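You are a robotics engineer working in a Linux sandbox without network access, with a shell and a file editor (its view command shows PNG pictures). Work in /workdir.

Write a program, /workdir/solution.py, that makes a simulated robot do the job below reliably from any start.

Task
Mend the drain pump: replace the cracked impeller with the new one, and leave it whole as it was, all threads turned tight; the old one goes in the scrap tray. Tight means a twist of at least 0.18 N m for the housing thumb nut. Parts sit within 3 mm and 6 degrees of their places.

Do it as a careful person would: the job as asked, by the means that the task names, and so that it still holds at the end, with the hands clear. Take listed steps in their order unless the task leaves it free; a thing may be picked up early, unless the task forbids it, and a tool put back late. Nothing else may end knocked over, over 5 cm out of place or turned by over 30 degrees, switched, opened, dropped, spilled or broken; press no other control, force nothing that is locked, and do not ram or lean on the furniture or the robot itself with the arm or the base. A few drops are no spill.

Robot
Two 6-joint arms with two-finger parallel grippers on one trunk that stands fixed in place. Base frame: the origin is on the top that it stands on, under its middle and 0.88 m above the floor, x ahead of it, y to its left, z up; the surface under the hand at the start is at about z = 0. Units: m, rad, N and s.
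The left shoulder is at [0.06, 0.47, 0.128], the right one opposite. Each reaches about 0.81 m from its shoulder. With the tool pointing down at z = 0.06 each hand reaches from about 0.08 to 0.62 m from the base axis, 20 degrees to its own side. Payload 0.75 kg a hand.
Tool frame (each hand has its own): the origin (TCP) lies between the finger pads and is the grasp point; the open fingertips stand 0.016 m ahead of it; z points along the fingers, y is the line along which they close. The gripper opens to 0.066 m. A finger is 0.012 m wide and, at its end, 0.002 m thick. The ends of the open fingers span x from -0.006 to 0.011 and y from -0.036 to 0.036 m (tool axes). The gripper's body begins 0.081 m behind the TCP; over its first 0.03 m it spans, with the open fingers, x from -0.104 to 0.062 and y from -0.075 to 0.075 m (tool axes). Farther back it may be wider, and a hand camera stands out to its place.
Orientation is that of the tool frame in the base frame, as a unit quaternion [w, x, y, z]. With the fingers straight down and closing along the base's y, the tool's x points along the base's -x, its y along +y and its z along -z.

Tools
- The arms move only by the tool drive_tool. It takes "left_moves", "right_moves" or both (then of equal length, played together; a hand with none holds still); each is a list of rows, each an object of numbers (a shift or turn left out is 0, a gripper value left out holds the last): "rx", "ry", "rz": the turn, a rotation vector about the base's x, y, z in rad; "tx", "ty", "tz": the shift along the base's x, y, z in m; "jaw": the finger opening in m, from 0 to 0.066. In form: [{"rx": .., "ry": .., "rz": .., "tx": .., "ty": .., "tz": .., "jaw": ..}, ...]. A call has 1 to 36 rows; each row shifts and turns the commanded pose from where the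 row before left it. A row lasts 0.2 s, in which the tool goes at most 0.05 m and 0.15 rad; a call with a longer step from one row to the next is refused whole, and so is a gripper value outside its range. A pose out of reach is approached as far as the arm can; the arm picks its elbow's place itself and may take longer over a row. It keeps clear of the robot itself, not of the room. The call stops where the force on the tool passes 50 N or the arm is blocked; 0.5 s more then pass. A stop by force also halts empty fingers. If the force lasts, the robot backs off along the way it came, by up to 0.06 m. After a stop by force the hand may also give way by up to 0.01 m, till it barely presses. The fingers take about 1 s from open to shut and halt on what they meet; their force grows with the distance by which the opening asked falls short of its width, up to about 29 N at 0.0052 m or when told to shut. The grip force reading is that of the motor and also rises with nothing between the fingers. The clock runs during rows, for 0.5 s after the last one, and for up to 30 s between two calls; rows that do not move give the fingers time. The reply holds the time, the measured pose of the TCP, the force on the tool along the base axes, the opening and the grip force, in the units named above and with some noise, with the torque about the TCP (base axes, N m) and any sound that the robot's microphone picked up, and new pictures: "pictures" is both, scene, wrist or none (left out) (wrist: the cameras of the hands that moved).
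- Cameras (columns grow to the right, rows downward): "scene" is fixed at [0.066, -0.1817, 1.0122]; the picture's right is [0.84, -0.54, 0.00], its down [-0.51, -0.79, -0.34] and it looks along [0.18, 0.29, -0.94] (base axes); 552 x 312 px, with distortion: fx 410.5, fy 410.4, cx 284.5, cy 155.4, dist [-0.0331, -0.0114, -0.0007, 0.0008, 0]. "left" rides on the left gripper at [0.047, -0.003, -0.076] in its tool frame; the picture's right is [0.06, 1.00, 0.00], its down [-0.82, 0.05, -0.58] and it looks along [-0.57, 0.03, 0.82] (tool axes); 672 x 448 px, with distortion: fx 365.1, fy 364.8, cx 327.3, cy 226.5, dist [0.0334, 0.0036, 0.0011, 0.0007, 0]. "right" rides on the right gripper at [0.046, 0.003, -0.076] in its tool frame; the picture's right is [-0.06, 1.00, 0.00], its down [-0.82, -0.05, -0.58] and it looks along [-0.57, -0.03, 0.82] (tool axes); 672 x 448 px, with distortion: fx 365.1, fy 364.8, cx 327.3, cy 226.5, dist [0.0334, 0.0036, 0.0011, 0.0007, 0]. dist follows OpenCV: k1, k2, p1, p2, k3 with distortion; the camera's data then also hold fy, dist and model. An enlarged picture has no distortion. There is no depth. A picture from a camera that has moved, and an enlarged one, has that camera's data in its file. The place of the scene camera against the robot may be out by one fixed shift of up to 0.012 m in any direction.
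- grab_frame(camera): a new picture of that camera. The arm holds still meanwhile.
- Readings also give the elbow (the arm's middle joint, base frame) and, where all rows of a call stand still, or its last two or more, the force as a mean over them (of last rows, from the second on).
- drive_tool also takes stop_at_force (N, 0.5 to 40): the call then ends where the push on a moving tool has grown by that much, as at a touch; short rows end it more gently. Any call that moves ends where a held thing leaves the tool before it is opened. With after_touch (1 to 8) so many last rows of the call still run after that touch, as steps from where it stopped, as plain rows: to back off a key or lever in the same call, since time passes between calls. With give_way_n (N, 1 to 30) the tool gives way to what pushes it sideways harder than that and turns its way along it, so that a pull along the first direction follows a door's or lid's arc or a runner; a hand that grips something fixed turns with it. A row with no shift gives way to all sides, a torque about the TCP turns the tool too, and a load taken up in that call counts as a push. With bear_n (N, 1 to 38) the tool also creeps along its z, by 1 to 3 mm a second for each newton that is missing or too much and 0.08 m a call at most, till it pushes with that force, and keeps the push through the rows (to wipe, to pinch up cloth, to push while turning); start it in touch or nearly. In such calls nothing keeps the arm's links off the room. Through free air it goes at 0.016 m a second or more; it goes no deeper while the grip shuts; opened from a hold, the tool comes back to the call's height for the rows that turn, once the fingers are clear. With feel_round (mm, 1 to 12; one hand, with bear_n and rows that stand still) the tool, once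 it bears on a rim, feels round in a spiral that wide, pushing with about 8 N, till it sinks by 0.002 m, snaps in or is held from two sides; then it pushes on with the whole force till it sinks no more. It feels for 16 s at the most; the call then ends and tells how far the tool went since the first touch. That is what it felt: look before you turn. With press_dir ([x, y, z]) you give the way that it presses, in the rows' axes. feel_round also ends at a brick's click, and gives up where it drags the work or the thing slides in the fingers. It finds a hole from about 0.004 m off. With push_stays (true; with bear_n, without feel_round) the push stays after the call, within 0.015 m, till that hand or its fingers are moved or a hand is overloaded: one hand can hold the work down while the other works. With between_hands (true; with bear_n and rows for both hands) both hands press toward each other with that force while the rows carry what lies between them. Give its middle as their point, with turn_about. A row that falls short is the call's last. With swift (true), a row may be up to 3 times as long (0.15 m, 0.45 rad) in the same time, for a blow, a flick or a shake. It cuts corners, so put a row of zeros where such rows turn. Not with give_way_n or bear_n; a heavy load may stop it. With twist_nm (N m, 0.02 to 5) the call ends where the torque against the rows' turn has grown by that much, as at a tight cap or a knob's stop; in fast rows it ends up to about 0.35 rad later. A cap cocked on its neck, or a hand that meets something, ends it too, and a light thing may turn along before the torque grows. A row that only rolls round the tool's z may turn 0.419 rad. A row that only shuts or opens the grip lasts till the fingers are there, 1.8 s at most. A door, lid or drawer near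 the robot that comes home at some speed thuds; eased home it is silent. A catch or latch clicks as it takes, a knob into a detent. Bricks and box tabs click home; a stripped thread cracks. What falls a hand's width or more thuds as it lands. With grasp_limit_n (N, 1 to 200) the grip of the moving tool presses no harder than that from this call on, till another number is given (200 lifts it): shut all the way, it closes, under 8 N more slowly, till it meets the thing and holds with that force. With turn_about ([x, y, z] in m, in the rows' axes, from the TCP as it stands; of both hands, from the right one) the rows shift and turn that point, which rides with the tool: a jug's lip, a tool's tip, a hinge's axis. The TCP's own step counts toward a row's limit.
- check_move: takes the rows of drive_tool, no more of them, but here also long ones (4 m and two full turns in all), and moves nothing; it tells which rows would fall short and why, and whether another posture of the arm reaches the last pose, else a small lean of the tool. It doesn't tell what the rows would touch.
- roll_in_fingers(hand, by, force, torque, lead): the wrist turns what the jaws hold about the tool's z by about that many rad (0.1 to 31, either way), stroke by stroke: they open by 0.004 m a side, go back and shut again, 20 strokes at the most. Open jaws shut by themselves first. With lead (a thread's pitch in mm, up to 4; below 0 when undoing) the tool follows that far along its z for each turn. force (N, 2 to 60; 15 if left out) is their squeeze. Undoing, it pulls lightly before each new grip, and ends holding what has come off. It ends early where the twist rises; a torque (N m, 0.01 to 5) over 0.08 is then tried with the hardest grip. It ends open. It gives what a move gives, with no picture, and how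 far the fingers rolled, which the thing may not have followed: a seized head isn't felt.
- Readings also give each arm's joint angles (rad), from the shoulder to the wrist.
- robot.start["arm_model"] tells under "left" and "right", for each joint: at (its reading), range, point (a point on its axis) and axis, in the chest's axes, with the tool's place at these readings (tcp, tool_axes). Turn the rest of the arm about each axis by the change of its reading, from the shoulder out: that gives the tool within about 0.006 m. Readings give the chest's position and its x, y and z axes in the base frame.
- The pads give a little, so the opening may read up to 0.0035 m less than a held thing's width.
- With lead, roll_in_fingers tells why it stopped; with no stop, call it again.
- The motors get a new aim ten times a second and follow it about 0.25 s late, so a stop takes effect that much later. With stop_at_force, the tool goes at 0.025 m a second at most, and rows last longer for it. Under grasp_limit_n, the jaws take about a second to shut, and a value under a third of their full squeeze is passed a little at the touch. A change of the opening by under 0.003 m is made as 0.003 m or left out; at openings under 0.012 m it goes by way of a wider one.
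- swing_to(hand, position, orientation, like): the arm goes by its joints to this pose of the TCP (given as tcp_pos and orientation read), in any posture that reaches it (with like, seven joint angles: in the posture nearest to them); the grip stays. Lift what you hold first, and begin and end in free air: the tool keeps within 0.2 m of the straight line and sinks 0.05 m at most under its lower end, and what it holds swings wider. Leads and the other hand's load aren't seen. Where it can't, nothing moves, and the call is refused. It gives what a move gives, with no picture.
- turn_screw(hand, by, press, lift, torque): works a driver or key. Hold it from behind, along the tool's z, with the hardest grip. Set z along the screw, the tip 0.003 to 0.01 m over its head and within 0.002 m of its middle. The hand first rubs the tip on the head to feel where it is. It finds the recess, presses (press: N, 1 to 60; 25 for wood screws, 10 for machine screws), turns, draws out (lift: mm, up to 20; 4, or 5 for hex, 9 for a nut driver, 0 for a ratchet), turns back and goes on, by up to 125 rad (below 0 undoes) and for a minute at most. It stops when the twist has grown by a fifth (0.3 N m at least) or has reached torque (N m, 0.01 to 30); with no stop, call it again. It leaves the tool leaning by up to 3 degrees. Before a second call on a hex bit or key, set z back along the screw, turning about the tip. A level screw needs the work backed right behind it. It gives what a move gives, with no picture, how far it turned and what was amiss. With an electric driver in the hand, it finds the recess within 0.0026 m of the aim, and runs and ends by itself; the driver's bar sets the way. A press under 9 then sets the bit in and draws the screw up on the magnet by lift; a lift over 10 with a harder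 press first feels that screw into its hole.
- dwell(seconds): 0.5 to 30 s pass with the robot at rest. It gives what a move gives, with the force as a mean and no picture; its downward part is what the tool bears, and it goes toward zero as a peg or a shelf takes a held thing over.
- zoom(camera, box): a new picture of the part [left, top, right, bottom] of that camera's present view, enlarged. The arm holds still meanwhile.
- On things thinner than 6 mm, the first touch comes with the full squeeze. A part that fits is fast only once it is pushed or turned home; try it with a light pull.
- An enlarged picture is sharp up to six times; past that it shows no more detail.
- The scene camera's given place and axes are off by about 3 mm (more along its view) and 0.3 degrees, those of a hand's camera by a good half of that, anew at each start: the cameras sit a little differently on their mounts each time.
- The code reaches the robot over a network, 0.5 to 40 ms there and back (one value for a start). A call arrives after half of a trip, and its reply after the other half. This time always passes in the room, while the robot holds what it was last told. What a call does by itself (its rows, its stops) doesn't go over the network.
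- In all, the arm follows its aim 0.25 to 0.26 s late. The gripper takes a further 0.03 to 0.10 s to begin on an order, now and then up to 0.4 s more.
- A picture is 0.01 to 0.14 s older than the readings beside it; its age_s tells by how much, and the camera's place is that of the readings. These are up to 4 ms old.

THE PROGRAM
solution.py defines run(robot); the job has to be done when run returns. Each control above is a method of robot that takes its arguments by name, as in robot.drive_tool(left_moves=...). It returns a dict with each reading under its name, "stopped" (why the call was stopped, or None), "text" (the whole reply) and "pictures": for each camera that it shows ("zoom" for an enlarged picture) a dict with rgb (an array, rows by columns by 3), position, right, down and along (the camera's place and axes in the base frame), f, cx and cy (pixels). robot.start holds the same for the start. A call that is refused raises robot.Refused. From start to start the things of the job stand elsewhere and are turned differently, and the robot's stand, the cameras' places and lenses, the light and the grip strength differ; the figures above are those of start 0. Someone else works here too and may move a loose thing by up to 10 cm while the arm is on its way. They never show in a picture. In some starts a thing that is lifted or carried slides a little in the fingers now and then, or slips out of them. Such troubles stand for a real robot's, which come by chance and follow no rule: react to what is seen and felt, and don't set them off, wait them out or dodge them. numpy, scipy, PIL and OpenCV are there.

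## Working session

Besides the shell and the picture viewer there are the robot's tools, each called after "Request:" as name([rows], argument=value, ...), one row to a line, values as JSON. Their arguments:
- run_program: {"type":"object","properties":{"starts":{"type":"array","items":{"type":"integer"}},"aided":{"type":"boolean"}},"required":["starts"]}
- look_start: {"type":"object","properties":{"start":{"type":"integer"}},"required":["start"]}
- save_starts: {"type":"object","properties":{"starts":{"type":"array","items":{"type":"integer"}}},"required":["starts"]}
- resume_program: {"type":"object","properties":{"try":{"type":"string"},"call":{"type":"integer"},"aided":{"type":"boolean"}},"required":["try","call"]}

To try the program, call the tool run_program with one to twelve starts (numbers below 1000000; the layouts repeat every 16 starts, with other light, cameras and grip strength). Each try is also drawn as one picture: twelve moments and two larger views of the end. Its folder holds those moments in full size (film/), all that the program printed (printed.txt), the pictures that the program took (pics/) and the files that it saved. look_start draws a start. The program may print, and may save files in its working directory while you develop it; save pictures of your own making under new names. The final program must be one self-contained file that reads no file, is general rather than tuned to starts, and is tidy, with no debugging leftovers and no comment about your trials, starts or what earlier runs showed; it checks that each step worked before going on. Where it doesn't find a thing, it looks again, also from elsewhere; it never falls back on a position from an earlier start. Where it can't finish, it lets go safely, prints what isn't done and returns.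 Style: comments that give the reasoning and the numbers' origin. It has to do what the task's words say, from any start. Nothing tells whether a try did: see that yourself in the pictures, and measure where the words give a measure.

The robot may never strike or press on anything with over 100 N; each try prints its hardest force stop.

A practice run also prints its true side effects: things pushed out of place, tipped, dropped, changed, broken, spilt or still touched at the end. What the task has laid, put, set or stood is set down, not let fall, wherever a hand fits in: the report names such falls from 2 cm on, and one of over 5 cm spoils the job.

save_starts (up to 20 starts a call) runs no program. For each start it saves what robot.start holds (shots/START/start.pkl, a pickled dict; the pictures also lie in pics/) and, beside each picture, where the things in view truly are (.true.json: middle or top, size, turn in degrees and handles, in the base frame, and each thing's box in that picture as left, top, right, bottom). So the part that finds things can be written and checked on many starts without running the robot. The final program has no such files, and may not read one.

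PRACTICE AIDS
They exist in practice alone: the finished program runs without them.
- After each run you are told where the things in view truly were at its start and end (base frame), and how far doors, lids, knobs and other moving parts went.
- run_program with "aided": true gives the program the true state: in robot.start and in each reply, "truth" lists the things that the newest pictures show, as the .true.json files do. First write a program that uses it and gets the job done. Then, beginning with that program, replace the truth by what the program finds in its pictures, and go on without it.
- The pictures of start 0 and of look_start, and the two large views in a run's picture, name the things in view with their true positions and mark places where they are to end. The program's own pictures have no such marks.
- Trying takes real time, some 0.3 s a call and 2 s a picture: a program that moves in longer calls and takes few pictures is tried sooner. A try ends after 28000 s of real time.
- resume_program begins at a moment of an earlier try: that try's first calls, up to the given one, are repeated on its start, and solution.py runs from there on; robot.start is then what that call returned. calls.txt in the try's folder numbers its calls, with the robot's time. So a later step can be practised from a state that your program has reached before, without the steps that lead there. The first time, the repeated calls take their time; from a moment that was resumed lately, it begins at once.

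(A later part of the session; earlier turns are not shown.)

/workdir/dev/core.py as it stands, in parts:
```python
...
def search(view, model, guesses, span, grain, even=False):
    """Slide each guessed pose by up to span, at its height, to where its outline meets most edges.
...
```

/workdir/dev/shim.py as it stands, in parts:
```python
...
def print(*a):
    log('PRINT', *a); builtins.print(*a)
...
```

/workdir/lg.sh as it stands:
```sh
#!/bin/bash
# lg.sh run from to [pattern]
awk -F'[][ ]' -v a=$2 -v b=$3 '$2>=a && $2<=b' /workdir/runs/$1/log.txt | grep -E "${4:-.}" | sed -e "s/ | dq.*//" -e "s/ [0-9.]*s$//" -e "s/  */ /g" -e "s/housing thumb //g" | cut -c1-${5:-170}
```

```bash
cd /workdir && ./lg.sh 041_start86 1105 1200 . 190; echo; ./lg.sh 041_start87 1000 1075 . 190
```

```text
[1105 1550] ## wide 232 [('nut', [0.27, 0.087, 0.101], -115.0, 0), ('nut', [0.457, -0.147, 0.018], -12.0, 90)]
[1105 1550] fit v232 nut 0.89 [ 450. -153.4 22.3] yaw -155.9 tilt 90.8 
[1105 1550] fit v232 nut 0.73 [ 454. -135.3 22.5] yaw 104.8 tilt 92.1 
[1105 1550] ## found right thumb nut [ 450. -153.4 22.3] yaw -155.9 tilt 90.8 [('nut', [0.27, 0.087, 0.101], -115.0, 0), ('nut', [0.457, -0.147, 0.018], -12.0, 90)]
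[1108 1554] go r [-131.5 -86.8 70.8] [-0.5 0.1 -0.7] -> [-1.1 -3.1 1.6] [ 0. -0.2 -0.2] F 1.8 w 0.0656
[1111 1558] go r [ -1.1 156.9 1.6] [ 0. -0.2 -0.2] -> [ 0.7 -1.2 1.6] [ 0. -0. -0.5] F -5.6 w 0.0656
[1112 1558] ## plan right thumb nut right [ 453. -138. 32.] yaw 77 lean 20 | [ 367. -256. 26.] yaw 63 lean 52 |
[1114 1563] go r [174.2 -45.9 -78.6] [-13.5 16.8 76. ] -> [40.3 34.3 0.2] [-0.1 0.4 0. ] F -2.9 w 0.0416
[1116 1566] go r [ 40.3 34.3 -126.6] [-0.1 0.4 0. ] -> [9.2 7.6 0.6] [ 0.4 -0. -0. ] F -0.6 w 0.0416
[1117 1566] fit v235 nut 0.86 [ 450.3 -150.6 26.2] yaw -110.6 tilt 90.6 
[1119 1569] go r [ 8.4 5.4 -9.5] [ 0.4 -0. -0. ] -> [5.2 3.8 0.2] [-0.1 0.2 -0.1] F 0.9 w 0.0416
[1120 1569] fit v236 nut 0.86 [ 449.7 -150.5 26.2] yaw 107.9 tilt 89.6 
[1122 1571] go r [4.6 3.9 0.3] [-0.1 0.2 -0.1] -> [4.7 3.8 0.3] [-0.2 0.3 -0.1] F 0.4 w 0.0416
[1123 1571] fit v237 nut 0.87 [ 449.8 -150.5 26.2] yaw 95.5 tilt 89.7 
[1125 1573] go r [4.7 3.8 0.3] [-0.2 0.3 -0.1] -> [4.3 3.7 2.4] [-0.2 0.3 -0.2] F 1.3 w 0.0416
[1126 1573] fit v238 nut 0.85 [ 449.8 -150.7 26.1] yaw 100.4 tilt 89.7 
[1128 1576] go r [4.4 3.5 2.2] [-0.2 0.3 -0.2] -> [5.2 4.3 5.3] [ 0.6 -0.5 -0.1] F -0.2 w 0.0416
[1129 1576] fit v239 nut 0.84 [ 450.3 -150.2 26.5] yaw -109.3 tilt 90.7 
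[1132 1579] go r [5.7 4.8 5.7] [ 0.6 -0.5 -0.1] -> [ 4.5 3.3 -4. ] [-0.2 0.4 0.2] F -1.7 w 0.0416
[1133 1579] fit v240 nut 0.88 [ 450.1 -150.6 25.7] yaw 167.5 tilt 90.0 
[1136 1582] go r [ 4.3 2.9 -4.7] [-0.2 0.4 0.2] -> [ 9.1 7.8 10.2] [ 1.3 -1.4 -0.1] F 0.5 w 0.0416
[1137 1582] fit v241 nut 0.82 [ 449.9 -150.2 26.4] yaw 161.0 tilt 90.0 
[1139 1585] go r [ 8.9 8.1 10.9] [ 1.3 -1.4 -0.1] -> [5.1 4.7 3.5] [ 0.5 -0.5 0.1] F -2.3 w 0.0416
[1140 1585] fit v242 nut 0.85 [ 450.2 -150.2 26.1] yaw 110.7 tilt 89.7 
[1142 1587] go r [5.3 4.8 3.2] [ 0.5 -0.5 0.1] -> [7.2 6.7 2.4] [ 1.1 -0.8 0.1] F -2.8 w 0.0416
[1143 1587] fit v243 nut 0.87 [ 450. -150.4 26.5] yaw -106.1 tilt 90.7 
[1143 1587] PRINT Setback: the hand does not get to its place.
[1147 1592] go r [ 0. 0. 50.] [0. 0. 0.] -> [ 6.9 5.9 -1.1] [-0.2 0.1 -0. ] F -3.0 w 0.0536
[1149 1595] go r [ 0. 0. 91.5] [0. 0. 0.] -> [24.7 20.6 -0.9] [-0.1 0.4 0. ] F -2.6 w 0.0536
[1151 1600] go r [-132.3 -78.9 79.3] [ 13.8 -18.1 -76.4] -> [-1. 0.4 -1.3] [ 0.5 -0.1 0.1] F 3.0 w 0.0656
[1154 1603] go r [ -1. 160.4 -1.3] [ 0.5 -0.1 0.1] -> [-1.4 -2.4 3.1] [ 0.5 -0.6 0.1] F -5.9 w 0.0656
[1155 1603] ## plan right thumb nut right [ 453. -138. 37.] yaw 77 lean 5 | [ 367. -255. 27.] yaw 63 lean 52 |
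[1157 1608] go r [169.3 -56.7 -77.1] [-2.6 4. 77.4] -> [6.4 5.8 4.2] [ 0.3 0.1 -0. ] F -2.4 w 0.0416
[1159 1611] go r [ 6.4 5.8 -114.7] [ 0.3 0.1 -0. ] -> [2.9 1.5 8.4] [ 1. -1. -0.1] F 0.5 w 0.0416
[1160 1611] fit v246 nut 0.86 [ 449. -152. 23.2] yaw -143.8 tilt 90.8 
[1162 1614] go r [ 1.5 -1.3 -9.8] [ 1. -1. -0.1] -> [-0.2 1.1 -2.1] [ 0. 0.2 -0.1] F -0.6 w 0.0416
[1163 1614] fit v247 nut 0.86 [ 448.9 -151.8 22.7] yaw -151.9 tilt 90.6 
[1164 1614] fit v248 nut 0.87 [ 448.9 -151.8 22.7] yaw -152.8 tilt 90.6 
[1166 1617] go r [ -0.8 -0.9 -27.5] [ 0. 0.2 -0.1] -> [0.4 0.3 4.4] [ 0.5 -0.5 -0. ] F 1.7 w 0.0416
[1167 1617] fit v249 nut 0.87 [ 448.5 -151.3 23. ] yaw -149.2 tilt 90.8 
[1169 1619] go r [1, 3, 4, 5] [-0. 0.8 4.7] [ 0.5 -0.5 -0. ] -> [-0.6 0.1 0.2] [ 0.3 -0.2 -0. ] F -2.7 w 0.0416
[1170 1619] fit v250 nut 0.89 [ 448.7 -151.2 22.6] yaw -151.9 tilt 90.7 
[1171 1621] ## grip right thumb nut 0.0238
[1172 1622] go r [0. 0. 6.] [0. 0. 0.] -> [-1.7 -2.4 -1.5] [-0.6 0.5 0.1] F -3.6 w 0.0238
[1173 1623] go r [-1.7 -2.4 4.5] [-0.6 0.5 0.1] -> [-2.4 -1.9 -3.6] [-0.6 0.7 -0.3] F -3.9 w 0.0238
[1174 1625] go r [-2.4 -1.9 2.4] [-0.6 0.7 -0.3] -> [-2.1 -2.1 -0.1] [-0.4 0.5 0.1] F -1.8 w 0.0238
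[1175 1626] go r [-2.1 -2.1 5.9] [-0.4 0.5 0.1] -> [-2.9 -2.8 -3.5] [-0.8 0.8 -0.3] F -3.2 w 0.0238
[1178 1630] go r [ 0. 0. 50.] [0. 0. 0.] -> [-2.1 -2.4 -4. ] [-0.6 0.5 -0.3] F -2.6 w 0.0238
[1180 1632] go r [ 0. 0. 79.5] [0. 0. 0.] -> [2. 2.2 2.9] [-0.1 0.2 -0.3] F -4.5 w 0.0238
[1182 1637] go r [ -83.7 -104.5 -2.7] [ 52.6 -17.4 -13.4] -> [ 0.1 0.8 -3.4] [ 0.1 0.5 -0. ] F 0.6 w 0.0238
[1184 1640] go r [ 0.1 0.8 -152.5] [ 0.1 0.5 -0. ] -> [-1.5 1.7 0.3] [ 0.1 -0. 0.2] F 3.5 w 0.0238
[1185 1642] go r [-1.5 1.7 -3. ] [ 0.1 -0. 0.2] -> [-0.4 2.5 1.6] [ 0.2 -0.1 0.3] F 2.8 w 0.0238
[1186 1643] go r [-0.4 2.5 -3. ] [ 0.2 -0.1 0.3] -> [-1.1 1.2 -0.5] [0.3 0. 0.5] F 1.3 w 0.0238
[1187 1645] go r [-1.1 1.2 -3. ] [0.3 0. 0.5] -> [-0.4 0.9 0.9] [ 0.4 -0.1 0.4] F 3.3 w 0.0238
[1188 1646] go r [-0.4 0.9 -3. ] [ 0.4 -0.1 0.4] -> [-1. 2.3 0.5] [0.5 0.1 0.3] F 1.5 w 0.0238
[1189 1648] go r [-1. 2.3 -3. ] [0.5 0.1 0.3] -> [0.8 0.6 0.9] [0.4 0.2 0.1] F 1.6 w 0.0238
[1190 1649] go r [ 0.8 0.6 -3. ] [0.4 0.2 0.1] -> [-3.3 0.6 -0.3] [0.5 0.4 0.1] F 2.2 w 0.0238
[1191 1650] go r [-3.3 0.6 -3. ] [0.5 0.4 0.1] -> [-1.9 1.4 -0.2] [0.3 0.3 0.4] F 3.8 w 0.0238
[1192 1652] go r [-1.9 1.4 -3. ] [0.3 0.3 0.4] -> [-3.2 0.2 -3.1] [-0.1 0.5 0.5] F 8.3 w 0.0238
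[1193 1653] go r [-3.2 0.2 -5. ] [-0.1 0.5 0.5] -> [-3.5 0.1 -5. ] [-0.2 0.6 0.4] F 11.5 w 0.0238
[1193 1653] ## lower True [ -3.5 0.1 -25.9] [-0.2 0.6 0.4] 11.5
[1197 1657] go r [-18.7 -34.7 30.7] [0. 0. 0.] -> [-1.6 0.4 -0.8] [0. 0.2 0.6] F -4.5 w 0.0358
[1197 1657] ## CHECKPOINT lost right thumb nut
[1199 1660] go r [ 0. 0. 50.] [0. 0. 0.] -> [-0.3 -0.9 -2.8] [-0. 0.6 -0.4] F -4.5 w 0.0358

[1000 1372] ## wide 254 [('nut', [0.313, 0.23, 0.012], -94.0, 90), ('nut', [0.325, -0.309, 0.007], 168.0, 0)]
[1000 1372] fit v254 nut 0.90 [307.1 239.7 12.5] yaw 91.2 tilt 90.2 
[1000 1372] fit v254 nut 0.75 [325. 238.7 12.6] yaw 88.9 tilt 89.9 
[1000 1372] ## found left thumb nut [307.1 239.7 12.5] yaw 91.2 tilt 90.2 [('nut', [0.313, 0.23, 0.012], -94.0, 90), ('nut', [0.325, -0.309, 0.007], 168.0, 0)]
[1002 1375] go l [ 22. -41.7 66.8] [-0.4 0.1 -0. ] -> [-1.3 -1.1 -0.2] [ 0.1 0.2 -0.2] F -3.7 w 0.0657
[1005 1378] go l [ 8.7 128.9 -0.2] [ 0.1 0.2 -0.2] -> [0.3 0.5 0.2] [-0.3 -0.2 -0.1] F 2.8 w 0.0657
[1006 1378] ## plan left thumb nut left [325. 239. 20.] yaw -3 lean 35 | [391. 261. 32.] yaw -58 lean 52 |
[1008 1382] go l [ 45.3 -92. -72.4] [ 0.6 34.8 -3. ] -> [-2.8 0. 1.8] [-0.2 0.5 -0.5] F -2.3 w 0.0418
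[1010 1385] go l [ -2.8 0. -149.2] [-0.2 0.5 -0.5] -> [ 0.7 -0.5 0.5] [ 0.1 -0.1 -0.2] F 2.4 w 0.0418
[1011 1385] fit v257 nut 0.43 [307.1 232.4 10.8] yaw 47.8 tilt 89.3 
[1012 1385] fit v258 nut 0.59 [306.4 232.6 8.1] yaw 62.1 tilt 88.8 
[1014 1388] go l [ -8.6 -7.1 -16. ] [ 0.1 -0.1 -0.2] -> [-1. -2.1 0.7] [-0.1 -0.3 -0. ] F 1.9 w 0.0418
[1015 1388] fit v259 nut 0.46 [304.8 234.4 8. ] yaw 89.5 tilt 90.4 
[1016 1388] fit v260 nut 0.61 [304.8 234.4 8.1] yaw 89.2 tilt 90.4 
[1017 1388] fit v261 nut 0.48 [304.8 234.5 8. ] yaw 89.0 tilt 90.4 
[1018 1388] fit v262 nut 0.61 [307.3 234. 9.8] yaw 71.8 tilt 89.0 
[1020 1391] go l [-14.5 0.1 -18.1] [-0.1 -0.3 -0. ] -> [-3.7 -1.1 -4.5] [ 0.5 0.5 -0.2] F 5.3 w 0.0415
[1021 1391] fit v263 nut 0.47 [306. 234.7 10.6] yaw 103.9 tilt 93.2 
[1022 1391] fit v264 nut 0.60 [307.5 233.3 6.6] yaw 75.2 tilt 89.1 
[1024 1394] go l [-3.4 -1.8 -7.7] [ 0.5 0.5 -0.2] -> [-3.3 -1.7 -7.7] [ 0.5 0.5 -0.2] F 13.8 w 0.0412
[1025 1394] fit v265 nut 0.43 [307.5 233.5 6.7] yaw 74.8 tilt 89.0 
[1026 1394] fit v266 nut 0.60 [307.3 233.6 5.5] yaw 75.2 tilt 88.9 
[1028 1396] go l [-3.5 -1.4 -8.8] [ 0.5 0.5 -0.2] -> [-3.5 -1.4 -8.9] [ 0.4 0.4 -0.3] F 22.0 w 0.0409
[1029 1396] fit v267 nut 0.42 [307.5 233.7 7. ] yaw 75.4 tilt 89.1 
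[1030 1396] fit v268 nut 0.57 [307.3 233.8 5.4] yaw 76.4 tilt 89.0 
[1032 1399] go l [-3.5 -1.2 -9. ] [ 0.4 0.4 -0.3] -> [-3.4 -1.1 -8.8] [ 0.7 0.7 -0.3] F 27.6 w 0.0403
[1033 1399] fit v269 nut 0.46 [307.3 233.7 5. ] yaw 61.6 tilt 89.1 
[1034 1399] fit v270 nut 0.62 [307.3 233.6 5.1] yaw 54.1 tilt 89.1 
[1036 1402] go l [-3.5 -1.3 -9.2] [ 0.7 0.7 -0.3] -> [-3.5 -1.4 -9.3] [ 0.7 0.7 -0.3] F 28.6 w 0.0406
[1037 1402] fit v271 nut 0.46 [307.4 233.8 5.2] yaw 60.2 tilt 89.1 
[1038 1402] fit v272 nut 0.64 [307.5 236.1 5.7] yaw -77.5 tilt 89.0 
[1040 1404] go l [-3.3 1.1 -8.6] [ 0.7 0.7 -0.3] -> [-3.3 1.1 -8.5] [ 0.9 0.8 -0.2] F 33.6 w 0.0406
[1041 1404] fit v273 nut 0.41 [307.5 233.6 6.6] yaw 73.4 tilt 89.0 
[1042 1404] fit v274 nut 0.62 [307.5 236.1 5.7] yaw -75.9 tilt 88.8 
[1044 1407] go l [-3.3 1.1 -8.5] [ 0.9 0.8 -0.2] -> [-3.3 1.1 -8.5] [ 0.9 0.8 -0.2] F 37.2 w 0.0403
[1045 1407] fit v275 nut 0.43 [307.5 233.7 6.6] yaw 74.1 tilt 89.0 
[1046 1407] fit v276 nut 0.62 [307.5 236.1 5.8] yaw -75.5 tilt 88.9 
[1048 1409] go l [-3.3 1.1 -8.4] [ 0.9 0.8 -0.2] -> [-3.3 1. -8.4] [ 0.9 0.8 -0.2] F 42.1 w 0.0406
[1049 1409] fit v277 nut 0.42 [307.5 233.7 6.7] yaw 74.0 tilt 89.0 
[1050 1409] fit v278 nut 0.64 [307.5 236.2 5.9] yaw -77.0 tilt 88.9 
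[1050 1409] PRINT Setback: the hand does not get to its place.
[1054 1415] go l [ 0. 0. 50.] [0. 0. 0.] -> [ 0. 4.5 10.2] [-0.5 1.2 0.4] F -4.4 w 0.0527
[1056 1418] go l [ 0. 0. 142.4] [0. 0. 0.] -> [-2.2 7.1 7.1] [0.3 1.2 0. ] F -3.7 w 0.0527
[1058 1422] go l [-38.2 -23. 79.7] [ -0.4 -31.7 3.3] -> [9.8 8.9 6.9] [ 0.1 -0.2 2. ] F 2.2 w 0.0657
[1061 1425] go l [ 19.8 138.9 6.9] [ 0.1 -0.2 2. ] -> [-2. 2.7 3.8] [-0.2 0.1 0.2] F 1.9 w 0.0657
[1062 1425] ## plan left thumb nut left [325. 235. 14.] yaw -3 lean 35 | [391. 261. 32.] yaw -58 lean 52 |
[1064 1428] go l [ 43.4 -93. -68.8] [ 0.7 35.1 -2.4] -> [ 3. 12.6 18.9] [-1.2 -0.7 1.4] F -1.2 w 0.0415
[1066 1432] go l [ 3. 12.6 -138.5] [-1.2 -0.7 1.4] -> [ 6.5 -2.6 18.8] [-1.2 -2.2 0.1] F 3.1 w 0.0415
[1067 1432] fit v281 nut 0.33 [305.6 232.4 6. ] yaw 55.7 tilt 87.7 
[1068 1432] fit v282 nut 0.57 [308.1 234.3 14.7] yaw -64.4 tilt 89.3 
[1070 1435] go l [-1.6 -4.1 15.3] [-1.2 -2.2 0.1] -> [8.7 6.3 4.6] [-0.5 -0.2 1.5] F -2.6 w 0.0415
[1071 1435] fit v283 nut 0.92 [309.1 234.4 19. ] yaw 90.8 tilt 90.1 
[1073 1437] go l [9.7 6.3 8.8] [-0.5 -0.2 1.5] -> [-1.9 1.6 1.9] [ 0.3 0.4 -0.1] F -3.1 w 0.0415
[1074 1437] fit v284 nut 0.94 [308.9 233.7 19.1] yaw 95.9 tilt 90.1 
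[1075 1437] fit v285 nut 0.91 [308.9 233.7 19.1] yaw 94.3 tilt 90.1 
```

```bash
cd /workdir && ./lg.sh 041_start91 1400 1515 . 260; echo; ./lg.sh 041_start87 556 837 "lower|hold|heard|PRINT|plan" 190
```

```text
[1408 1907] ## torque 0.07 [(0.09, 0.3), (0.08, 0.3), (0.08, 0.3), (0.06, 0.3), (0.02, 0.3), (0.14, 0.3), (0.15, 0.7), (0.08, 0.4), (0.08, 0.6), (0.06, 0.7), (-0.07, -0.5)]
[1419 1917] ## torque 0.06 [(0.1, 0.5), (0.06, 0.4), (0.02, 0.4), (0.04, 0.4), (0.04, 0.4), (0.09, 0.5), (0.14, 0.5), (0.03, 0.7), (0.07, 0.5), (0.09, 0.5), (-0.07, -0.6)]
[1430 1928] ## torque 0.05 [(0.04, 0.5), (0.08, 0.4), (0.11, 0.4), (0.12, 0.4), (0.08, 0.4), (0.1, 0.5), (0.12, 0.7), (0.08, 0.4), (0.12, 0.2), (0.16, 0.8), (-0.09, -0.4)]
[1432 1929] fit v295 pump 0.75 [252.3 49.6 85. ] yaw 4.7 tilt 0.1 
[1432 1929] err r [-5.4 3.6 -1.3] [-0.2 0.2 -2.4]
[1435 1932] go r [0.2 1.1 6.4] [ 0.7 -0.1 0.2] -> [-0.1 0.2 -0.9] [-0. 0.2 -0.1] F -2.9 w 0.0317
[1436 1932] fit v296 pump 0.80 [252.4 50.2 84.9] yaw 4.7 tilt 0.0 
[1436 1932] err r [-5.5 3.3 -1.3] [-0.1 0.2 -2.4]
[1437 1932] fit v297 nut 0.94 [255.9 2.8 92.5] yaw 69.7 tilt 0.3 
[1437 1932] ## gap right thumb nut 0.66 [('nut', [0.247, 0.095, 0.099], -91.0, 0), ('nut', [0.259, 0.002, 0.099], -55.0, 0)]
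[1448 1944] ## torque 0.04 [(0.08, 0.6), (0.06, 0.6), (0.09, 0.6), (0.08, 0.6), (0.06, 0.5), (0.1, 0.4), (0.1, 0.5), (0.1, 0.9), (0.1, 0.6), (0.14, 0.5), (-0.1, -0.5)]
[1462 1956] ## torque 0.31 [(0.08, 0.3), (0.07, 0.3), (0.08, 0.3), (0.04, 0.3), (0.08, 0.3), (0.18, 0.7), (0.22, 0.6), (0.22, 0.5), (0.24, 0.7), (0.25, 1.1), (0.33, 1.1), (0.34, 1.1), (0.42, 1.1), (0.08, 0.3)]
[1472 1966] ## TEXT stopped in row 1 (right hand): the held thing left the tool; the commanded pose is now the measured one
[1472 1966] ## STOPPED stopped in row 1 (right hand): the held thing left the tool; the commanded pose is now the measured one
[1473 1967] PRINT Setback: a stop (stopped in row 1 (right hand): the held thing left the tool; the commanded pose is now the measured one).
[1477 1971] go r [-1.2 -0.3 31.4] [-1. 0.7 -8.8] -> [-0.9 -0.6 2.1] [-0. -0. 0.] F -2.5 w 0.0418
[1478 1971] fit v298 pump 0.90 [251.9 49.6 84.6] yaw 4.9 tilt 0.1 
[1478 1971] err r [-5.3 3.6 -1.1] [-0.1 0.2 -2.6]
[1480 1974] go r [ -1.1 -0.9 -13.1] [-0. -0.1 0.2] -> [-0.1 1.8 2. ] [ 0.5 -0.3 0.2] F 1.5 w 0.0418
[1481 1974] fit v299 pump 0.81 [252.5 49.9 84.7] yaw 4.6 tilt 0.2 
[1481 1974] err r [-5.5 3.6 -1.1] [ 0. 0.1 -2.5]
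[1482 1974] fit v300 pump 0.82 [252.2 50. 84.8] yaw 4.7 tilt 0.0 
[1482 1974] err r [-5.5 3.6 -1.1] [ 0. 0.1 -2.5]
[1484 1977] go r [ 0.1 1.8 -23. ] [ 0.3 -0.3 0.1] -> [0.2 1.5 2.9] [ 0.5 -0.3 0.2] F 3.3 w 0.0418
[1485 1977] fit v301 pump 0.76 [251.9 50.2 85.1] yaw 4.6 tilt 0.1 
[1485 1977] err r [-5.2 3.4 -1.3] [-0.1 0.2 -2.4]
[1487 1979] go r [1, 3, 4, 5] [-0.1 1.8 3.1] [ 0.6 -0.2 0.1] -> [ 0.3 0.3 -0. ] [-0.2 -0.3 -0.2] F -1.9 w 0.0418
[1488 1979] fit v302 pump 0.79 [252.1 49.8 84.8] yaw 4.8 tilt 0.1 
[1488 1979] err r [-5.2 3.6 -1.2] [-0.1 0.2 -2.4]
[1489 1979] fit v303 pump 0.76 [252.2 50. 84.8] yaw 4.7 tilt 0.1 
[1489 1979] err r [-5.2 3.5 -1.2] [-0.1 0.2 -2.4]
[1491 1982] go r [1, 3, 4, 5] [ 0.4 -0.9 1.7] [-0.2 -0.3 -0.1] -> [ 0.6 -0.2 1. ] [ 0. -0.3 0. ] F -1.7 w 0.0418
[1492 1982] fit v304 pump 0.80 [252. 49.9 84.7] yaw 4.7 tilt 0.1 
[1492 1982] err r [-5.1 3.6 -1.1] [-0.1 0.1 -2.4]
[1493 1982] fit v305 nut 0.92 [255.9 2.8 92.4] yaw 75.0 tilt 0.4 
[1493 1982] ## gap right thumb nut 0.61 [('nut', [0.247, 0.095, 0.099], -91.0, 0), ('nut', [0.259, 0.002, 0.099], -110.0, 0)]
[1501 1991] ## torque 0.35 [(0.08, 0.0), (0.07, 0.0), (0.1, 0.0), (0.1, 0.0), (-0.04, 0.1), (0.41, 1.1), (0.47, 1.2), (0.07, 0.8)]
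[1509 1999] ## torque 0.36 [(0.09, 0.2), (0.09, 0.2), (0.06, 0.2), (0.04, 0.2), (0.0, 0.1), (0.38, 1.0), (0.47, 1.0), (0.07, 0.4)]
[1511 2000] fit v306 pump 0.77 [252.4 50.3 84.9] yaw 4.7 tilt 0.1 
[1511 2000] err r [-5.2 3.3 -1.2] [-0.1 0. -2.4]
[1513 2002] go r [1, 3, 4, 5] [ 0.1 -0.1 -3.4] [-0.4 0.3 -0. ] -> [-0.2 0. 0.7] [-0.1 0.2 -0. ] F 0.2 w 0.0323
[1514 2002] fit v307 pump 0.77 [252.1 49.9 84.9] yaw 4.8 tilt 0.2 
[1514 2002] err r [-5.2 3.4 -1.1] [-0.2 0.1 -2.5]
[1515 2002] fit v308 nut 0.95 [255.9 2.8 92.4] yaw 71.6 tilt 0.2 
[1515 2002] ## gap right thumb nut 0.58 [('nut', [0.247, 0.095, 0.099], -91.0, 0), ('nut', [0.259, 0.002, 0.099], -113.0, 0)]
[1515 2002] PRINT The right thumb nut is down to 0.6 mm and took 0.35 N m.
[1515 2002] ## CHECKPOINT 9 keep_scrapped cracked impeller

[556 938] ## plan new impeller right [393. 11. 44.] yaw 107 lean 30 | [282. 7. 134.] yaw 92 lean 30 |
[583 970] ## hold new impeller [-12.2 0.2 -29.8] yaw -80.7 tilt 30.8
[596 984] ## hold new impeller [-12.2 0.3 -29.7] yaw -80.6 tilt 31.0
[615 1002] ## lower True [-2.3 -2.6 -7.3] [ 0.8 -0.5 0.1] 6.7
[617 1003] ## hold new impeller [-12.2 0.2 -29.7] yaw -80.5 tilt 31.0
[653 1035] ## lower True [-3.7 -4.1 -7.3] [ 0.9 -0.6 0.1] 5.9
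[655 1036] ## hold new impeller [-12.2 0.3 -30. ] yaw -80.7 tilt 31.1
[692 1070] ## lower True [-3.4 -4.1 -6.7] [ 1.5 -0.7 -0. ] 5.5
[694 1071] ## hold new impeller [-12.3 0.3 -30. ] yaw -80.6 tilt 31.5
[727 1099] ## lower True [ -1.2 -3.6 -11.4] [ 0.1 -0.1 0.2] 6.4
[730 1100] ## hold new impeller [-14.8 0.2 -33.5] yaw -78.5 tilt 33.9
[767 1134] ## lower True [-1.9 -4.1 -7. ] [ 1. -0.6 -0.4] 6.5
[769 1135] ## hold new impeller [-15. 0.2 -33.3] yaw -78.3 tilt 34.5
[802 1163] ## lower True [-0.6 -3.6 -7. ] [ 0.2 -0.1 -0.1] 7.6
[804 1164] ## hold new impeller [-15.2 0.2 -33.1] yaw -78.4 tilt 35.0
[818 1176] ## lower False [ 0.1 -0.1 0.2] [ 1.8 -0.9 0.2] -0.1
[820 1177] ## hold new impeller [-15.2 0.2 -33. ] yaw -78.3 tilt 34.9
[825 1183] ## lower True [ 0.4 -0.5 -6. ] [-0.3 0.1 -0.1] 10.5
[827 1184] ## hold new impeller [-15.3 0.1 -33.1] yaw -78.6 tilt 35.3
[829 1186] ## heard: snap
[832 1188] ## hold new impeller [-15.5 -0. -32.8] yaw -78.4 tilt 35.9
[837 1193] ## plan housing left [455. 322. 58.] yaw 22 lean 0 | [284. 13. 154.] yaw 20 lean 0 |
```

```bash
cd /workdir && ./lg.sh 041_start80 473 760 "go |PRINT|grip|found scrap|plan" 150 | head -90; python3 - <<'E'
import re,glob,numpy as np
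F=[]
for f in glob.glob('/workdir/runs/0[34][09]_*/log.txt'):
    for l in open(f):
        if '   go ' in l and 'touch' not in l:
            F.append((float(re.search(r' F (\S+)',l).group(1)),f[14:30],l[:140]))
F.sort(); v=np.array([a for a,_,_ in F]); print(len(v),np.percentile(v,[0,1,50,90,99,99.9,100]))
for x in F[-14:]: print(x)
E
```

```text
[473 835] ## plan cracked impeller right [294. -62. 40.] yaw 30 lean 35 | [ 374. -246. 41.] yaw 60 lean 52 |
[475 839] go r [ 29.8 30.4 -72.5] [-8.8 34.3 29. ] -> [ 8.3 12.8 15.2] [-7.1 5. 2.9] F -2.9 w 0.0579
[477 842] go r [ 8.3 12.8 -114.4] [-7.1 5. 2.9] -> [3.3 5.9 1.3] [-0.3 0.2 -0. ] F -0.3 w 0.0579
[480 844] go r [-2.5 -0.3 -7.4] [-0.3 0.2 -0. ] -> [-0. 1.3 1.5] [ 0.2 -0. 0.1] F -0.1 w 0.0579
[484 847] go r [-12. -6. -18.8] [ 0.2 -0. 0.1] -> [ -6.2 -0.7 -11.1] [-1.3 1. 0.5] F 5.7 w 0.0579
[487 850] go r [ -6.7 -0.7 -11.2] [-1.3 1. 0.5] -> [ -6.2 -0.3 -10.6] [-1.2 0.9 0.4] F 17.1 w 0.0582
[490 852] go r [ -6.4 -0.9 -10.9] [-1.2 0.9 0.4] -> [ -6.2 -0.9 -10.8] [-1.1 0.9 0.4] F 21.2 w 0.0582
[493 854] go r [ -6.4 -0.9 -10.8] [-1.1 0.9 0.4] -> [ -6.1 -0.8 -10.7] [-1.1 1. 0.4] F 24.1 w 0.0582
[496 857] go r [ -6.3 -0.9 -10.8] [-1.1 1. 0.4] -> [ -5.9 -0.7 -10.8] [-1.3 1.2 0.6] F 27.6 w 0.0584
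[499 859] go r [ -6.3 -0.9 -10.8] [-1.3 1.2 0.6] -> [ -6. -0.9 -10.9] [-1.5 1.4 0.6] F 25.5 w 0.0582
[503 863] go r [ -6.3 -0.8 -10.9] [-1.5 1.4 0.6] -> [ -5.3 -0.7 -10.7] [-0.9 1. 0.2] F 25.3 w 0.0586
[506 866] go r [ -6.1 -1.1 -10.6] [-0.9 1. 0.2] -> [ -5.8 -0.9 -10.6] [-1.1 1.4 0.4] F 29.3 w 0.0586
[507 866] PRINT Setback: the hand does not get to its place.
[511 870] go r [ 0. 0. 50.] [0. 0. 0.] -> [11.9 -5.4 4.7] [-0.3 -0.7 -1.1] F -2.2 w 0.0659
[513 873] go r [ 0. 0. 102.6] [0. 0. 0.] -> [ 1.5 -8.6 30.5] [-3.8 1.4 1.9] F -2.9 w 0.0659
[515 876] go r [-150. -71.5 104.5] [ 3.8 -30.4 -29.3] -> [19.6 -1.2 8.9] [ 1.6 -1.3 -2.5] F 2.6 w 0.0659
[519 880] go r [102. 17.1 -58.8] [ 1.6 -1.3 -2.5] -> [ 4. -1.7 12.9] [ 1.8 -1.1 -0.1] F -1.6 w 0.0659
[520 880] ## found scrap tray [ 255. -102.4 12.9] yaw 0.7 tilt 1.1 [('scrap tray', [0.262, -0.105, 0.024], -90.0, 0)]
[522 883] go r [0. 0. 6.6] [0. 0. 0.] -> [ 7.2 -2.6 3. ] [-0. -0. -1.] F -2.3 w 0.0659
[524 887] go r [ 78.8 -142.6 77. ] [ 1.8 -1.1 -1.1] -> [-1.6 -0.4 1.8] [ 0.2 -0.7 -0.2] F -2.7 w 0.0659
[527 890] go r [ -1.6 159.6 1.8] [ 0.2 -0.7 -0.2] -> [ 12.8 -10.8 12.5] [ 1.3 -0.6 -2.2] F -5.7 w 0.0659
[528 890] ## plan cracked impeller right [292. -67. 45.] yaw 30 lean 20 | [ 373. -252. 42.] yaw 60 lean 52 |
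[530 894] go r [ 33.5 9.1 -61.5] [-4.1 19.1 27. ] -> [ 0.9 -2.1 10.8] [ 1. -0.1 0. ] F -4.3 w 0.0579
[532 897] go r [ 0.9 -2.1 -108.6] [ 1. -0.1 0. ] -> [ 3.3 3.4 12.7] [ 1.6 -1.1 0.3] F 2.5 w 0.0579
[535 899] go r [-2. 1. -1.2] [ 1.6 -1.1 0.3] -> [10.6 -2.7 3.1] [ 0.9 0. -1.3] F -1.3 w 0.0578
[538 902] go r [10.6 -2.7 2.9] [ 0.9 0. -1.3] -> [ 0.5 -3.4 -4.2] [-0.5 0.3 -0.2] F 0.0 w 0.0579
[542 905] go r [1, 3, 4, 5] [ 0.5 -3.3 -4. ] [-0.5 0.3 -0.2] -> [ 6.3 -3.4 6.1] [ 1.2 -0.3 -0.6] F 2.0 w 0.0579
[545 908] go r [ 6.3 -3.5 5.9] [ 1.2 -0.3 -0.6] -> [0.8 2.2 3.3] [ 0.7 -0.3 -0.1] F -1.4 w 0.0579
[548 910] go r [1, 3, 4, 5] [1. 2.2 3.4] [ 0.7 -0.3 -0.1] -> [ 5. -1.6 1.6] [ 0.2 -0.2 -0.6] F -3.5 w 0.0579
[551 912] go r [ 4.9 -1.7 1.4] [ 0.2 -0.2 -0.6] -> [-2. -2.5 -2.9] [-0.5 0.3 0. ] F -3.0 w 0.0579
[555 915] go r [ -9.5 -6.3 -26.2] [-0.5 0.3 0. ] -> [ 7.8 -8.1 -4.7] [-1. 0.9 -1. ] F 7.7 w 0.0579
[558 918] go r [ 6.7 -5.9 -4.9] [-1. 0.9 -1. ] -> [ 3. -4.6 -2.7] [-0.9 0.1 -0.8] F 7.3 w 0.0578
[561 920] go r [ 2.8 -4.7 -2.6] [-0.9 0.1 -0.8] -> [ 2.8 -4.4 -2.4] [-0.8 -0. -0.6] F 14.9 w 0.0578
[564 922] go r [ 2.9 -4.4 -2.4] [-0.8 -0. -0.6] -> [ 2.3 -2.5 -2.6] [-0.4 -0.3 -0.2] F 11.7 w 0.0582
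[567 925] go r [1, 3, 4, 5] [ 2.7 -2.7 -2.4] [-0.4 -0.3 -0.2] -> [ 2.2 -2.5 -2.8] [ 0. 0.3 -0.2] F 12.1 w 0.0579
[570 927] go r [1, 3, 4, 5] [ 2.3 -3.1 -2.8] [ 0. 0.3 -0.2] -> [ 1.6 -2.5 -3.3] [ 0.6 1.1 -0.5] F 12.3 w 0.0581
[573 929] go r [1, 3, 4, 5] [ 1.6 -3.4 -3.6] [ 0.6 1.1 -0.5] -> [ 1.3 -2.8 -4.5] [ 1.5 1.5 -0.2] F 15.2 w 0.0579
[576 932] go r [ 1.5 -3.7 -4.6] [ 1.5 1.5 -0.2] -> [-0.7 3.1 -4.3] [ 0.1 1. -0.1] F 3.3 w 0.0579
[577 932] PRINT Setback: the hand does not get to its place.
[581 937] go r [ 0. 0. 50.] [0. 0. 0.] -> [-1.3 0.1 1.7] [ 0.7 0.5 -0.1] F -3.0 w 0.0659
[583 940] go r [ 0. 0. 104.9] [0. 0. 0.] -> [-0.3 -1. 13. ] [ 1.1 -0. 0.2] F -3.1 w 0.0659
[585 943] go r [-158.7 -52.2 87. ] [ 7.8 -18.2 -29.5] -> [10.6 2.1 1.9] [ 0.9 -0.1 -1.4] F 3.5 w 0.0659
[589 947] go r [ 97.3 11.1 -65.8] [ 0.9 -0.1 -1.4] -> [-5.3 -0.2 2.8] [ 0.3 -0.1 0.3] F 2.5 w 0.0659
[590 947] ## found scrap tray [ 257.7 -112. 13.2] yaw -0.0 tilt 1.0 [('scrap tray', [0.265, -0.115, 0.024], -90.0, 0)]
[592 951] go r [ 58. -129.2 70.5] [ 0.3 -0.1 0.3] -> [-1.5 4.2 -0.7] [ 0.3 -0.1 0.6] F -2.8 w 0.0659
[595 954] go r [ -1.5 164.2 -0.7] [ 0.3 -0.1 0.6] -> [ 8.2 -7.3 3. ] [ 0.6 -0.1 -1.1] F -3.8 w 0.0659
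[596 954] ## plan cracked impeller right [291. -74. 45.] yaw 29 lean 20 | [ 373. -247. 42.] yaw 60 lean 52 |
[598 958] go r [ 28. 5.6 -71. ] [-4.7 19.6 27.8] -> [-1.9 0. 4.3] [-0. 0.1 0.2] F -3.9 w 0.0579
[600 961] go r [ -1.9 0. -115.1] [-0. 0.1 0.2] -> [ 8.9 -1.6 6.8] [ 0.6 -0.4 -1. ] F 2.8 w 0.0579
[603 964] go r [ 5.4 -5.4 -7.5] [ 0.6 -0.4 -1. ] -> [-1.1 1.3 0.6] [ 0.4 -0.4 0.3] F -0.7 w 0.0579
[607 966] go r [ -8.6 -2.9 -22.5] [ 0.4 -0.4 0.3] -> [ 8.2 -3.4 -1. ] [-0.2 0.1 -0.9] F -1.0 w 0.0581
[610 969] go r [ 8. -4. -0.9] [-0.2 0.1 -0.9] -> [ 2.7 -1.6 0.6] [ 0.1 -0.1 -0.4] F 2.2 w 0.0579
[613 971] go r [ 4.3 -4. 0.6] [ 0.1 -0.1 -0.4] -> [-0.8 1.5 -0.6] [ 0.1 0. -0.2] F -0.8 w 0.0581
[616 973] go r [ 2.1 -4.6 -0.8] [ 0.1 0. -0.2] -> [ 0.8 -1.3 -1. ] [-0.1 0.1 -0.2] F -0.3 w 0.0579
[619 975] go r [ 1.7 -4.4 -0.9] [-0.1 0.1 -0.2] -> [ 1.3 -2.1 -0.7] [-0.3 0.1 -0.1] F 1.3 w 0.0579
[622 978] go r [ 1.4 -4.3 -0.9] [-0.3 0.1 -0.1] -> [-0.1 0.9 -1.1] [-0.1 0.1 -0.2] F -0.7 w 0.0579
[625 980] go r [ 0.8 -4.3 -0.8] [-0.1 0.1 -0.2] -> [ 0.4 1.4 -0.2] [-0.1 -0.1 0.1] F -0.2 w 0.0579
[628 982] go r [ 0.5 -4.2 -0.3] [-0.1 -0.1 0.1] -> [-0.5 -0.2 -0.2] [-0.1 -0.1 0.1] F 0.5 w 0.0579
[631 986] PRINT Setback: the fingers did not close on the cracked impeller.
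[635 990] go r [ 0. 0. 50.] [0. 0. 0.] -> [-0.2 0.5 4.2] [ 0.2 0.1 -0.1] F -3.6 w 0.0643
[637 993] go r [ 0. 0. 110.2] [0. 0. 0.] -> [-1.3 -0.4 7.6] [ 0.9 -0.2 0.1] F -3.4 w 0.0643
[640 998] go r [-166.4 -19.6 81.6] [ 6.7 -19.7 -28.9] -> [ 6.6 -0.7 -2.4] [ 0.4 -0.5 -0.8] F 2.9 w 0.0643
[644 1002] go r [139.9 -38.4 -70.1] [ 0.4 -0.5 -0.8] -> [-2.7 2.3 0.6] [ 0.4 -0.6 0.4] F 1.6 w 0.0643
[645 1002] ## found scrap tray [ 304.2 -158.6 13.9] yaw 30.4 tilt 0.8 [('scrap tray', [0.31, -0.162, 0.025], -60.0, 1)]
[647 1005] go r [ 14. -80. 68.3] [ 0.4 -0.6 0.4] -> [-1.8 2.6 -2.1] [0.2 0.1 0.6] F -2.9 w 0.0643
[651 1010] go r [ -1.8 162.6 -2.1] [0.2 0.1 0.6] -> [ 3.7 -2.8 0.2] [-0.2 0.1 -0.6] F -4.1 w 0.0643
[652 1010] ## plan cracked impeller right [ 299. -104. 45.] yaw 30 lean 20 | [ 413. -277. 42.] yaw 60 lean 52 |
[654 1013] go r [ 31.1 -20.2 -73.8] [-5.6 19.5 29.5] -> [-2.2 1.1 -0.3] [-0.1 0.6 0.2] F -3.3 w 0.0582
[657 1017] go r [ -2.2 1.1 -119.6] [-0.1 0.6 0.2] -> [ 5.2 -0.9 2.3] [ 0.3 -0. -0. ] F 1.8 w 0.0582
[659 1017] PRINT Setback: the cracked impeller is not where it was.
[663 1022] go r [ 0. 0. 50.] [0. 0. 0.] -> [-0.7 0.3 0. ] [ 0.2 0. -0.3] F -4.1 w 0.0659
[665 1025] go r [ 0. 0. 71.5] [0. 0. 0.] -> [-0.3 -0.5 1.5] [ 0.1 0. -0. ] F -2.6 w 0.0659
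[667 1028] go r [-172.9 -23.4 75.5] [ 6. -19.6 -30.3] -> [ 5.5 0.5 -1.3] [ 0.3 -0.5 -0.5] F 2.2 w 0.0659
[678 1048] go r [155.5 40.5 -1.3] [ 0.3 -0.5 -0.5] -> [-0.9 -0.1 -0.9] [-0.1 -0.2 -0.1] F -4.8 w 0.0659
[689 1065] go r [ -0.9 -160.1 -0.9] [-0.1 -0.2 -0.1] -> [ 0.2 -0.7 -0.2] [-0.1 -0. -0.1] F 2.1 w 0.0659
[697 1078] go r [-39. 100.8 -67.9] [-0.1 -0. -0.1] -> [0.4 1.9 1.1] [ 0.3 0.1 -0.4] F -2.6 w 0.0659
[700 1082] go r [-110.4 20.4 68.8] [ 0.3 0.1 -0.4] -> [ 1.5 -2.7 4.5] [ 0.7 -0.2 0. ] F -3.0 w 0.0659
[704 1086] go r [135.1 -41.3 -63.2] [ 0.7 -0.2 0. ] -> [ 1. 1.9 -0.7] [-0. -0.1 0.2] F 1.3 w 0.0659
[705 1086] ## found scrap tray [ 304.1 -158.8 14.1] yaw 30.3 tilt 0.9 [('scrap tray', [0.31, -0.162, 0.025], -60.0, 1)]
[707 1089] go r [ 17.4 -79.5 67. ] [-0. -0.1 0.2] -> [-0.3 0.1 -0.1] [ 0.2 -0.1 0.2] F -2.9 w 0.0659
[710 1093] go r [ -0.3 160.1 -0.1] [ 0.2 -0.1 0.2] -> [ 2.3 -1.9 -0.5] [0. 0.2 0. ] F -4.7 w 0.0659
[711 1093] ## plan cracked impeller right [ 274. -133. 42.] yaw 134 lean 35 | [ 414. -276. 41.] yaw 60 lean 52 |
[713 1099] go r [-23. -38.8 -74.5] [-40.9 17.3 129.1] -> [ 1.1 -1.4 -0.8] [-0.9 -0. 0. ] F 0.9 w 0.0579
[715 1102] go r [ 1.1 -1.4 -128.3] [-0.9 -0. 0. ] -> [-0.2 -0. 1.3] [-0.1 0.1 -0.1] F 2.3 w 0.0579
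[718 1105] go r [ 8. -12.2 -13.2] [-0.1 0.1 -0.1] -> [ 0.3 -0.1 0.4] [-0.3 -0.1 0.2] F -1.6 w 0.0579
[722 1108] go r [ 10.1 -10.2 -19.3] [-0.3 -0.1 0.2] -> [ 0.9 -3.4 -4.8] [-0.5 0.4 -0.7] F 7.9 w 0.0579
[725 1110] go r [ 1.4 -3.9 -4.7] [-0.5 0.4 -0.7] -> [ 1. -3.8 -4.4] [-0.6 0.7 -0.8] F 10.4 w 0.0578
[729 1113] go r [ 1.2 -4. -4.4] [-0.6 0.7 -0.8] -> [ 0.7 -2.9 -4.2] [-0.5 0.5 -0.7] F 12.9 w 0.0578
[732 1116] go r [ 1. -3.9 -4.2] [-0.5 0.5 -0.7] -> [ 0.7 -3. -4.3] [-0.4 0.5 -0.6] F 16.2 w 0.0578
[736 1119] go r [1, 3, 4, 5] [ 0.8 -3.8 -4. ] [-0.4 0.5 -0.6] -> [ 0. -2.8 -3.4] [ 0.6 0.8 -0.5] F 19.7 w 0.0578
4935 [-6.6    -5.2    -0.5     2.7     3.6     4.5066  7.    ]
(4.0, '040_start320005/', '[155 314]    go l  [-92.5 275.9  84.9] [ 0.4  1.  91.9] -> [2.3 1.6 0.2] [-0.4 -0.6  0.3] F 4.0 w 0.066 | dq [-221.  -918.6  719.     2.3  2')
(4.0, '040_start79/log.', '[313 634]    go l  [-120.     0.7    0.3] [ 0.1 -0.   0.1] -> [-0.8  0.6 -1.5] [ 0.1 -0.1  0. ] F 4.0 w 0.0659 | dq [ 332.6 -301.5  237.6   ')
(4.0, '040_start79/log.', '[46 78]    go l  [  0.5  -0.1 -15.2] [-0.1 -0.1 -0. ] -> [ 0.1 -1.  -0.6] [-0.1  0.   0.1] F 4.0 w 0.0419 | dq [ -1.2  11.5  36.6  -2.5 -47.')
(4.1, '039_start66/log.', '[295 607]    go r  [ -0.1   3.1 -16.7] [ 0.3 -0.1  0.1] -> [0.4 1.3 3.9] [ 0.6 -0.1  0.1] F 4.1 w 0.0422 | dq [  2.9   1.2  67.   -2.4 -64.5')
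(4.1, '039_start71/log.', '[4 8]    go l  [-152.7  -28.5  -28. ] [-1.1 -0.6  0.3] -> [-2.2 -0.2  0.9] [-0.3 -0.1 -0.2] F 4.1 w 0.0659 | dq [ 355.8 -164.4  350.5    2.4')
(4.2, '040_start78/log.', '[4 8]    go l  [-150.5  -33.8  -24.8] [-0.9 -0.6  0.3] -> [-1.5  1.4 12.4] [-1.7 -0.3 -0. ] F 4.2 w 0.0659 | dq [ 360.4 -108.6  292.2    0.5')
(4.3, '039_start66/log.', '[287 596]    go r  [  31.4 -149.9   -0.5] [ 1.1 -0.8 -0.4] -> [ 0.4  0.6 -1.4] [ 0.8 -0.7 -0.4] F 4.3 w 0.066 | dq [-283.3 -434.2  421.1   -')
(4.3, '040_start77/log.', '[649 990]    go l  [ -3.    1.7 -16. ] [0.2 0.3 0. ] -> [-0.   0.1 -1.5] [-0.   0.  -0.1] F 4.3 w 0.0423 | dq [  1.8  24.3  28.8  -0.1 -46.8')
(4.5, '030_start60/log.', '[679 1104]    go r  [-245.1 -126.1   82.1] [-53.4  66.2 -66.7] -> [ 1.1 -0.5 -1.7] [ 0.4 -1.1 -0.6] F 4.5 w 0.066 | dq [  640.6  -595.4  -24')
(4.6, '039_start74/log.', '[127 295]    go l  [-39.5 234.   76.3] [-0.3  0.7 87.8] -> [-0.4  1.3 -1.7] [-0.  -0.2  0.2] F 4.6 w 0.0657 | dq [-355.6 -703.8  428.8   15.')
(4.7, '040_start77/log.', '[413 745]    go r  [  0.2  -0.  -27.3] [-1.   0.6  0. ] -> [1.1 1.1 2.9] [ 0.5 -0.   0. ] F 4.7 w 0.0299 | dq [  0.2  18.4  67.6   2.  -57.4')
(4.8, '040_start48003/l', '[1292 1758]    go r  [-119.8 -141.2   81.9] [ -0.4  -0.3 -92.7] -> [ 1.2 -0.7 -0.7] [ 0.6  0.1 -0.1] F 4.8 w 0.066 | dq [ 180.  -692.4  793.')
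(5.6, '039_start74/log.', '[505 865]    go l  [  1.3   0.5 -12.4] [-0.3 -0.4  0.4] -> [ 0.8 -1.1  2.5] [-0.2 -0.2 -0. ] F 5.6 w 0.0114 | dq [ -1.2  -0.4  50.5  -1.7 -5')
(7.0, '040_start78/log.', '[459 782]    go r  [ -0.2   0.5 -22.1] [-0.6  0.6 -0.4] -> [1.7 2.1 3.1] [ 0.6 -0.4 -0.4] F 7.0 w 0.03 | dq [ -0.9   9.6  66.8   8.8 -49.4  ')
```

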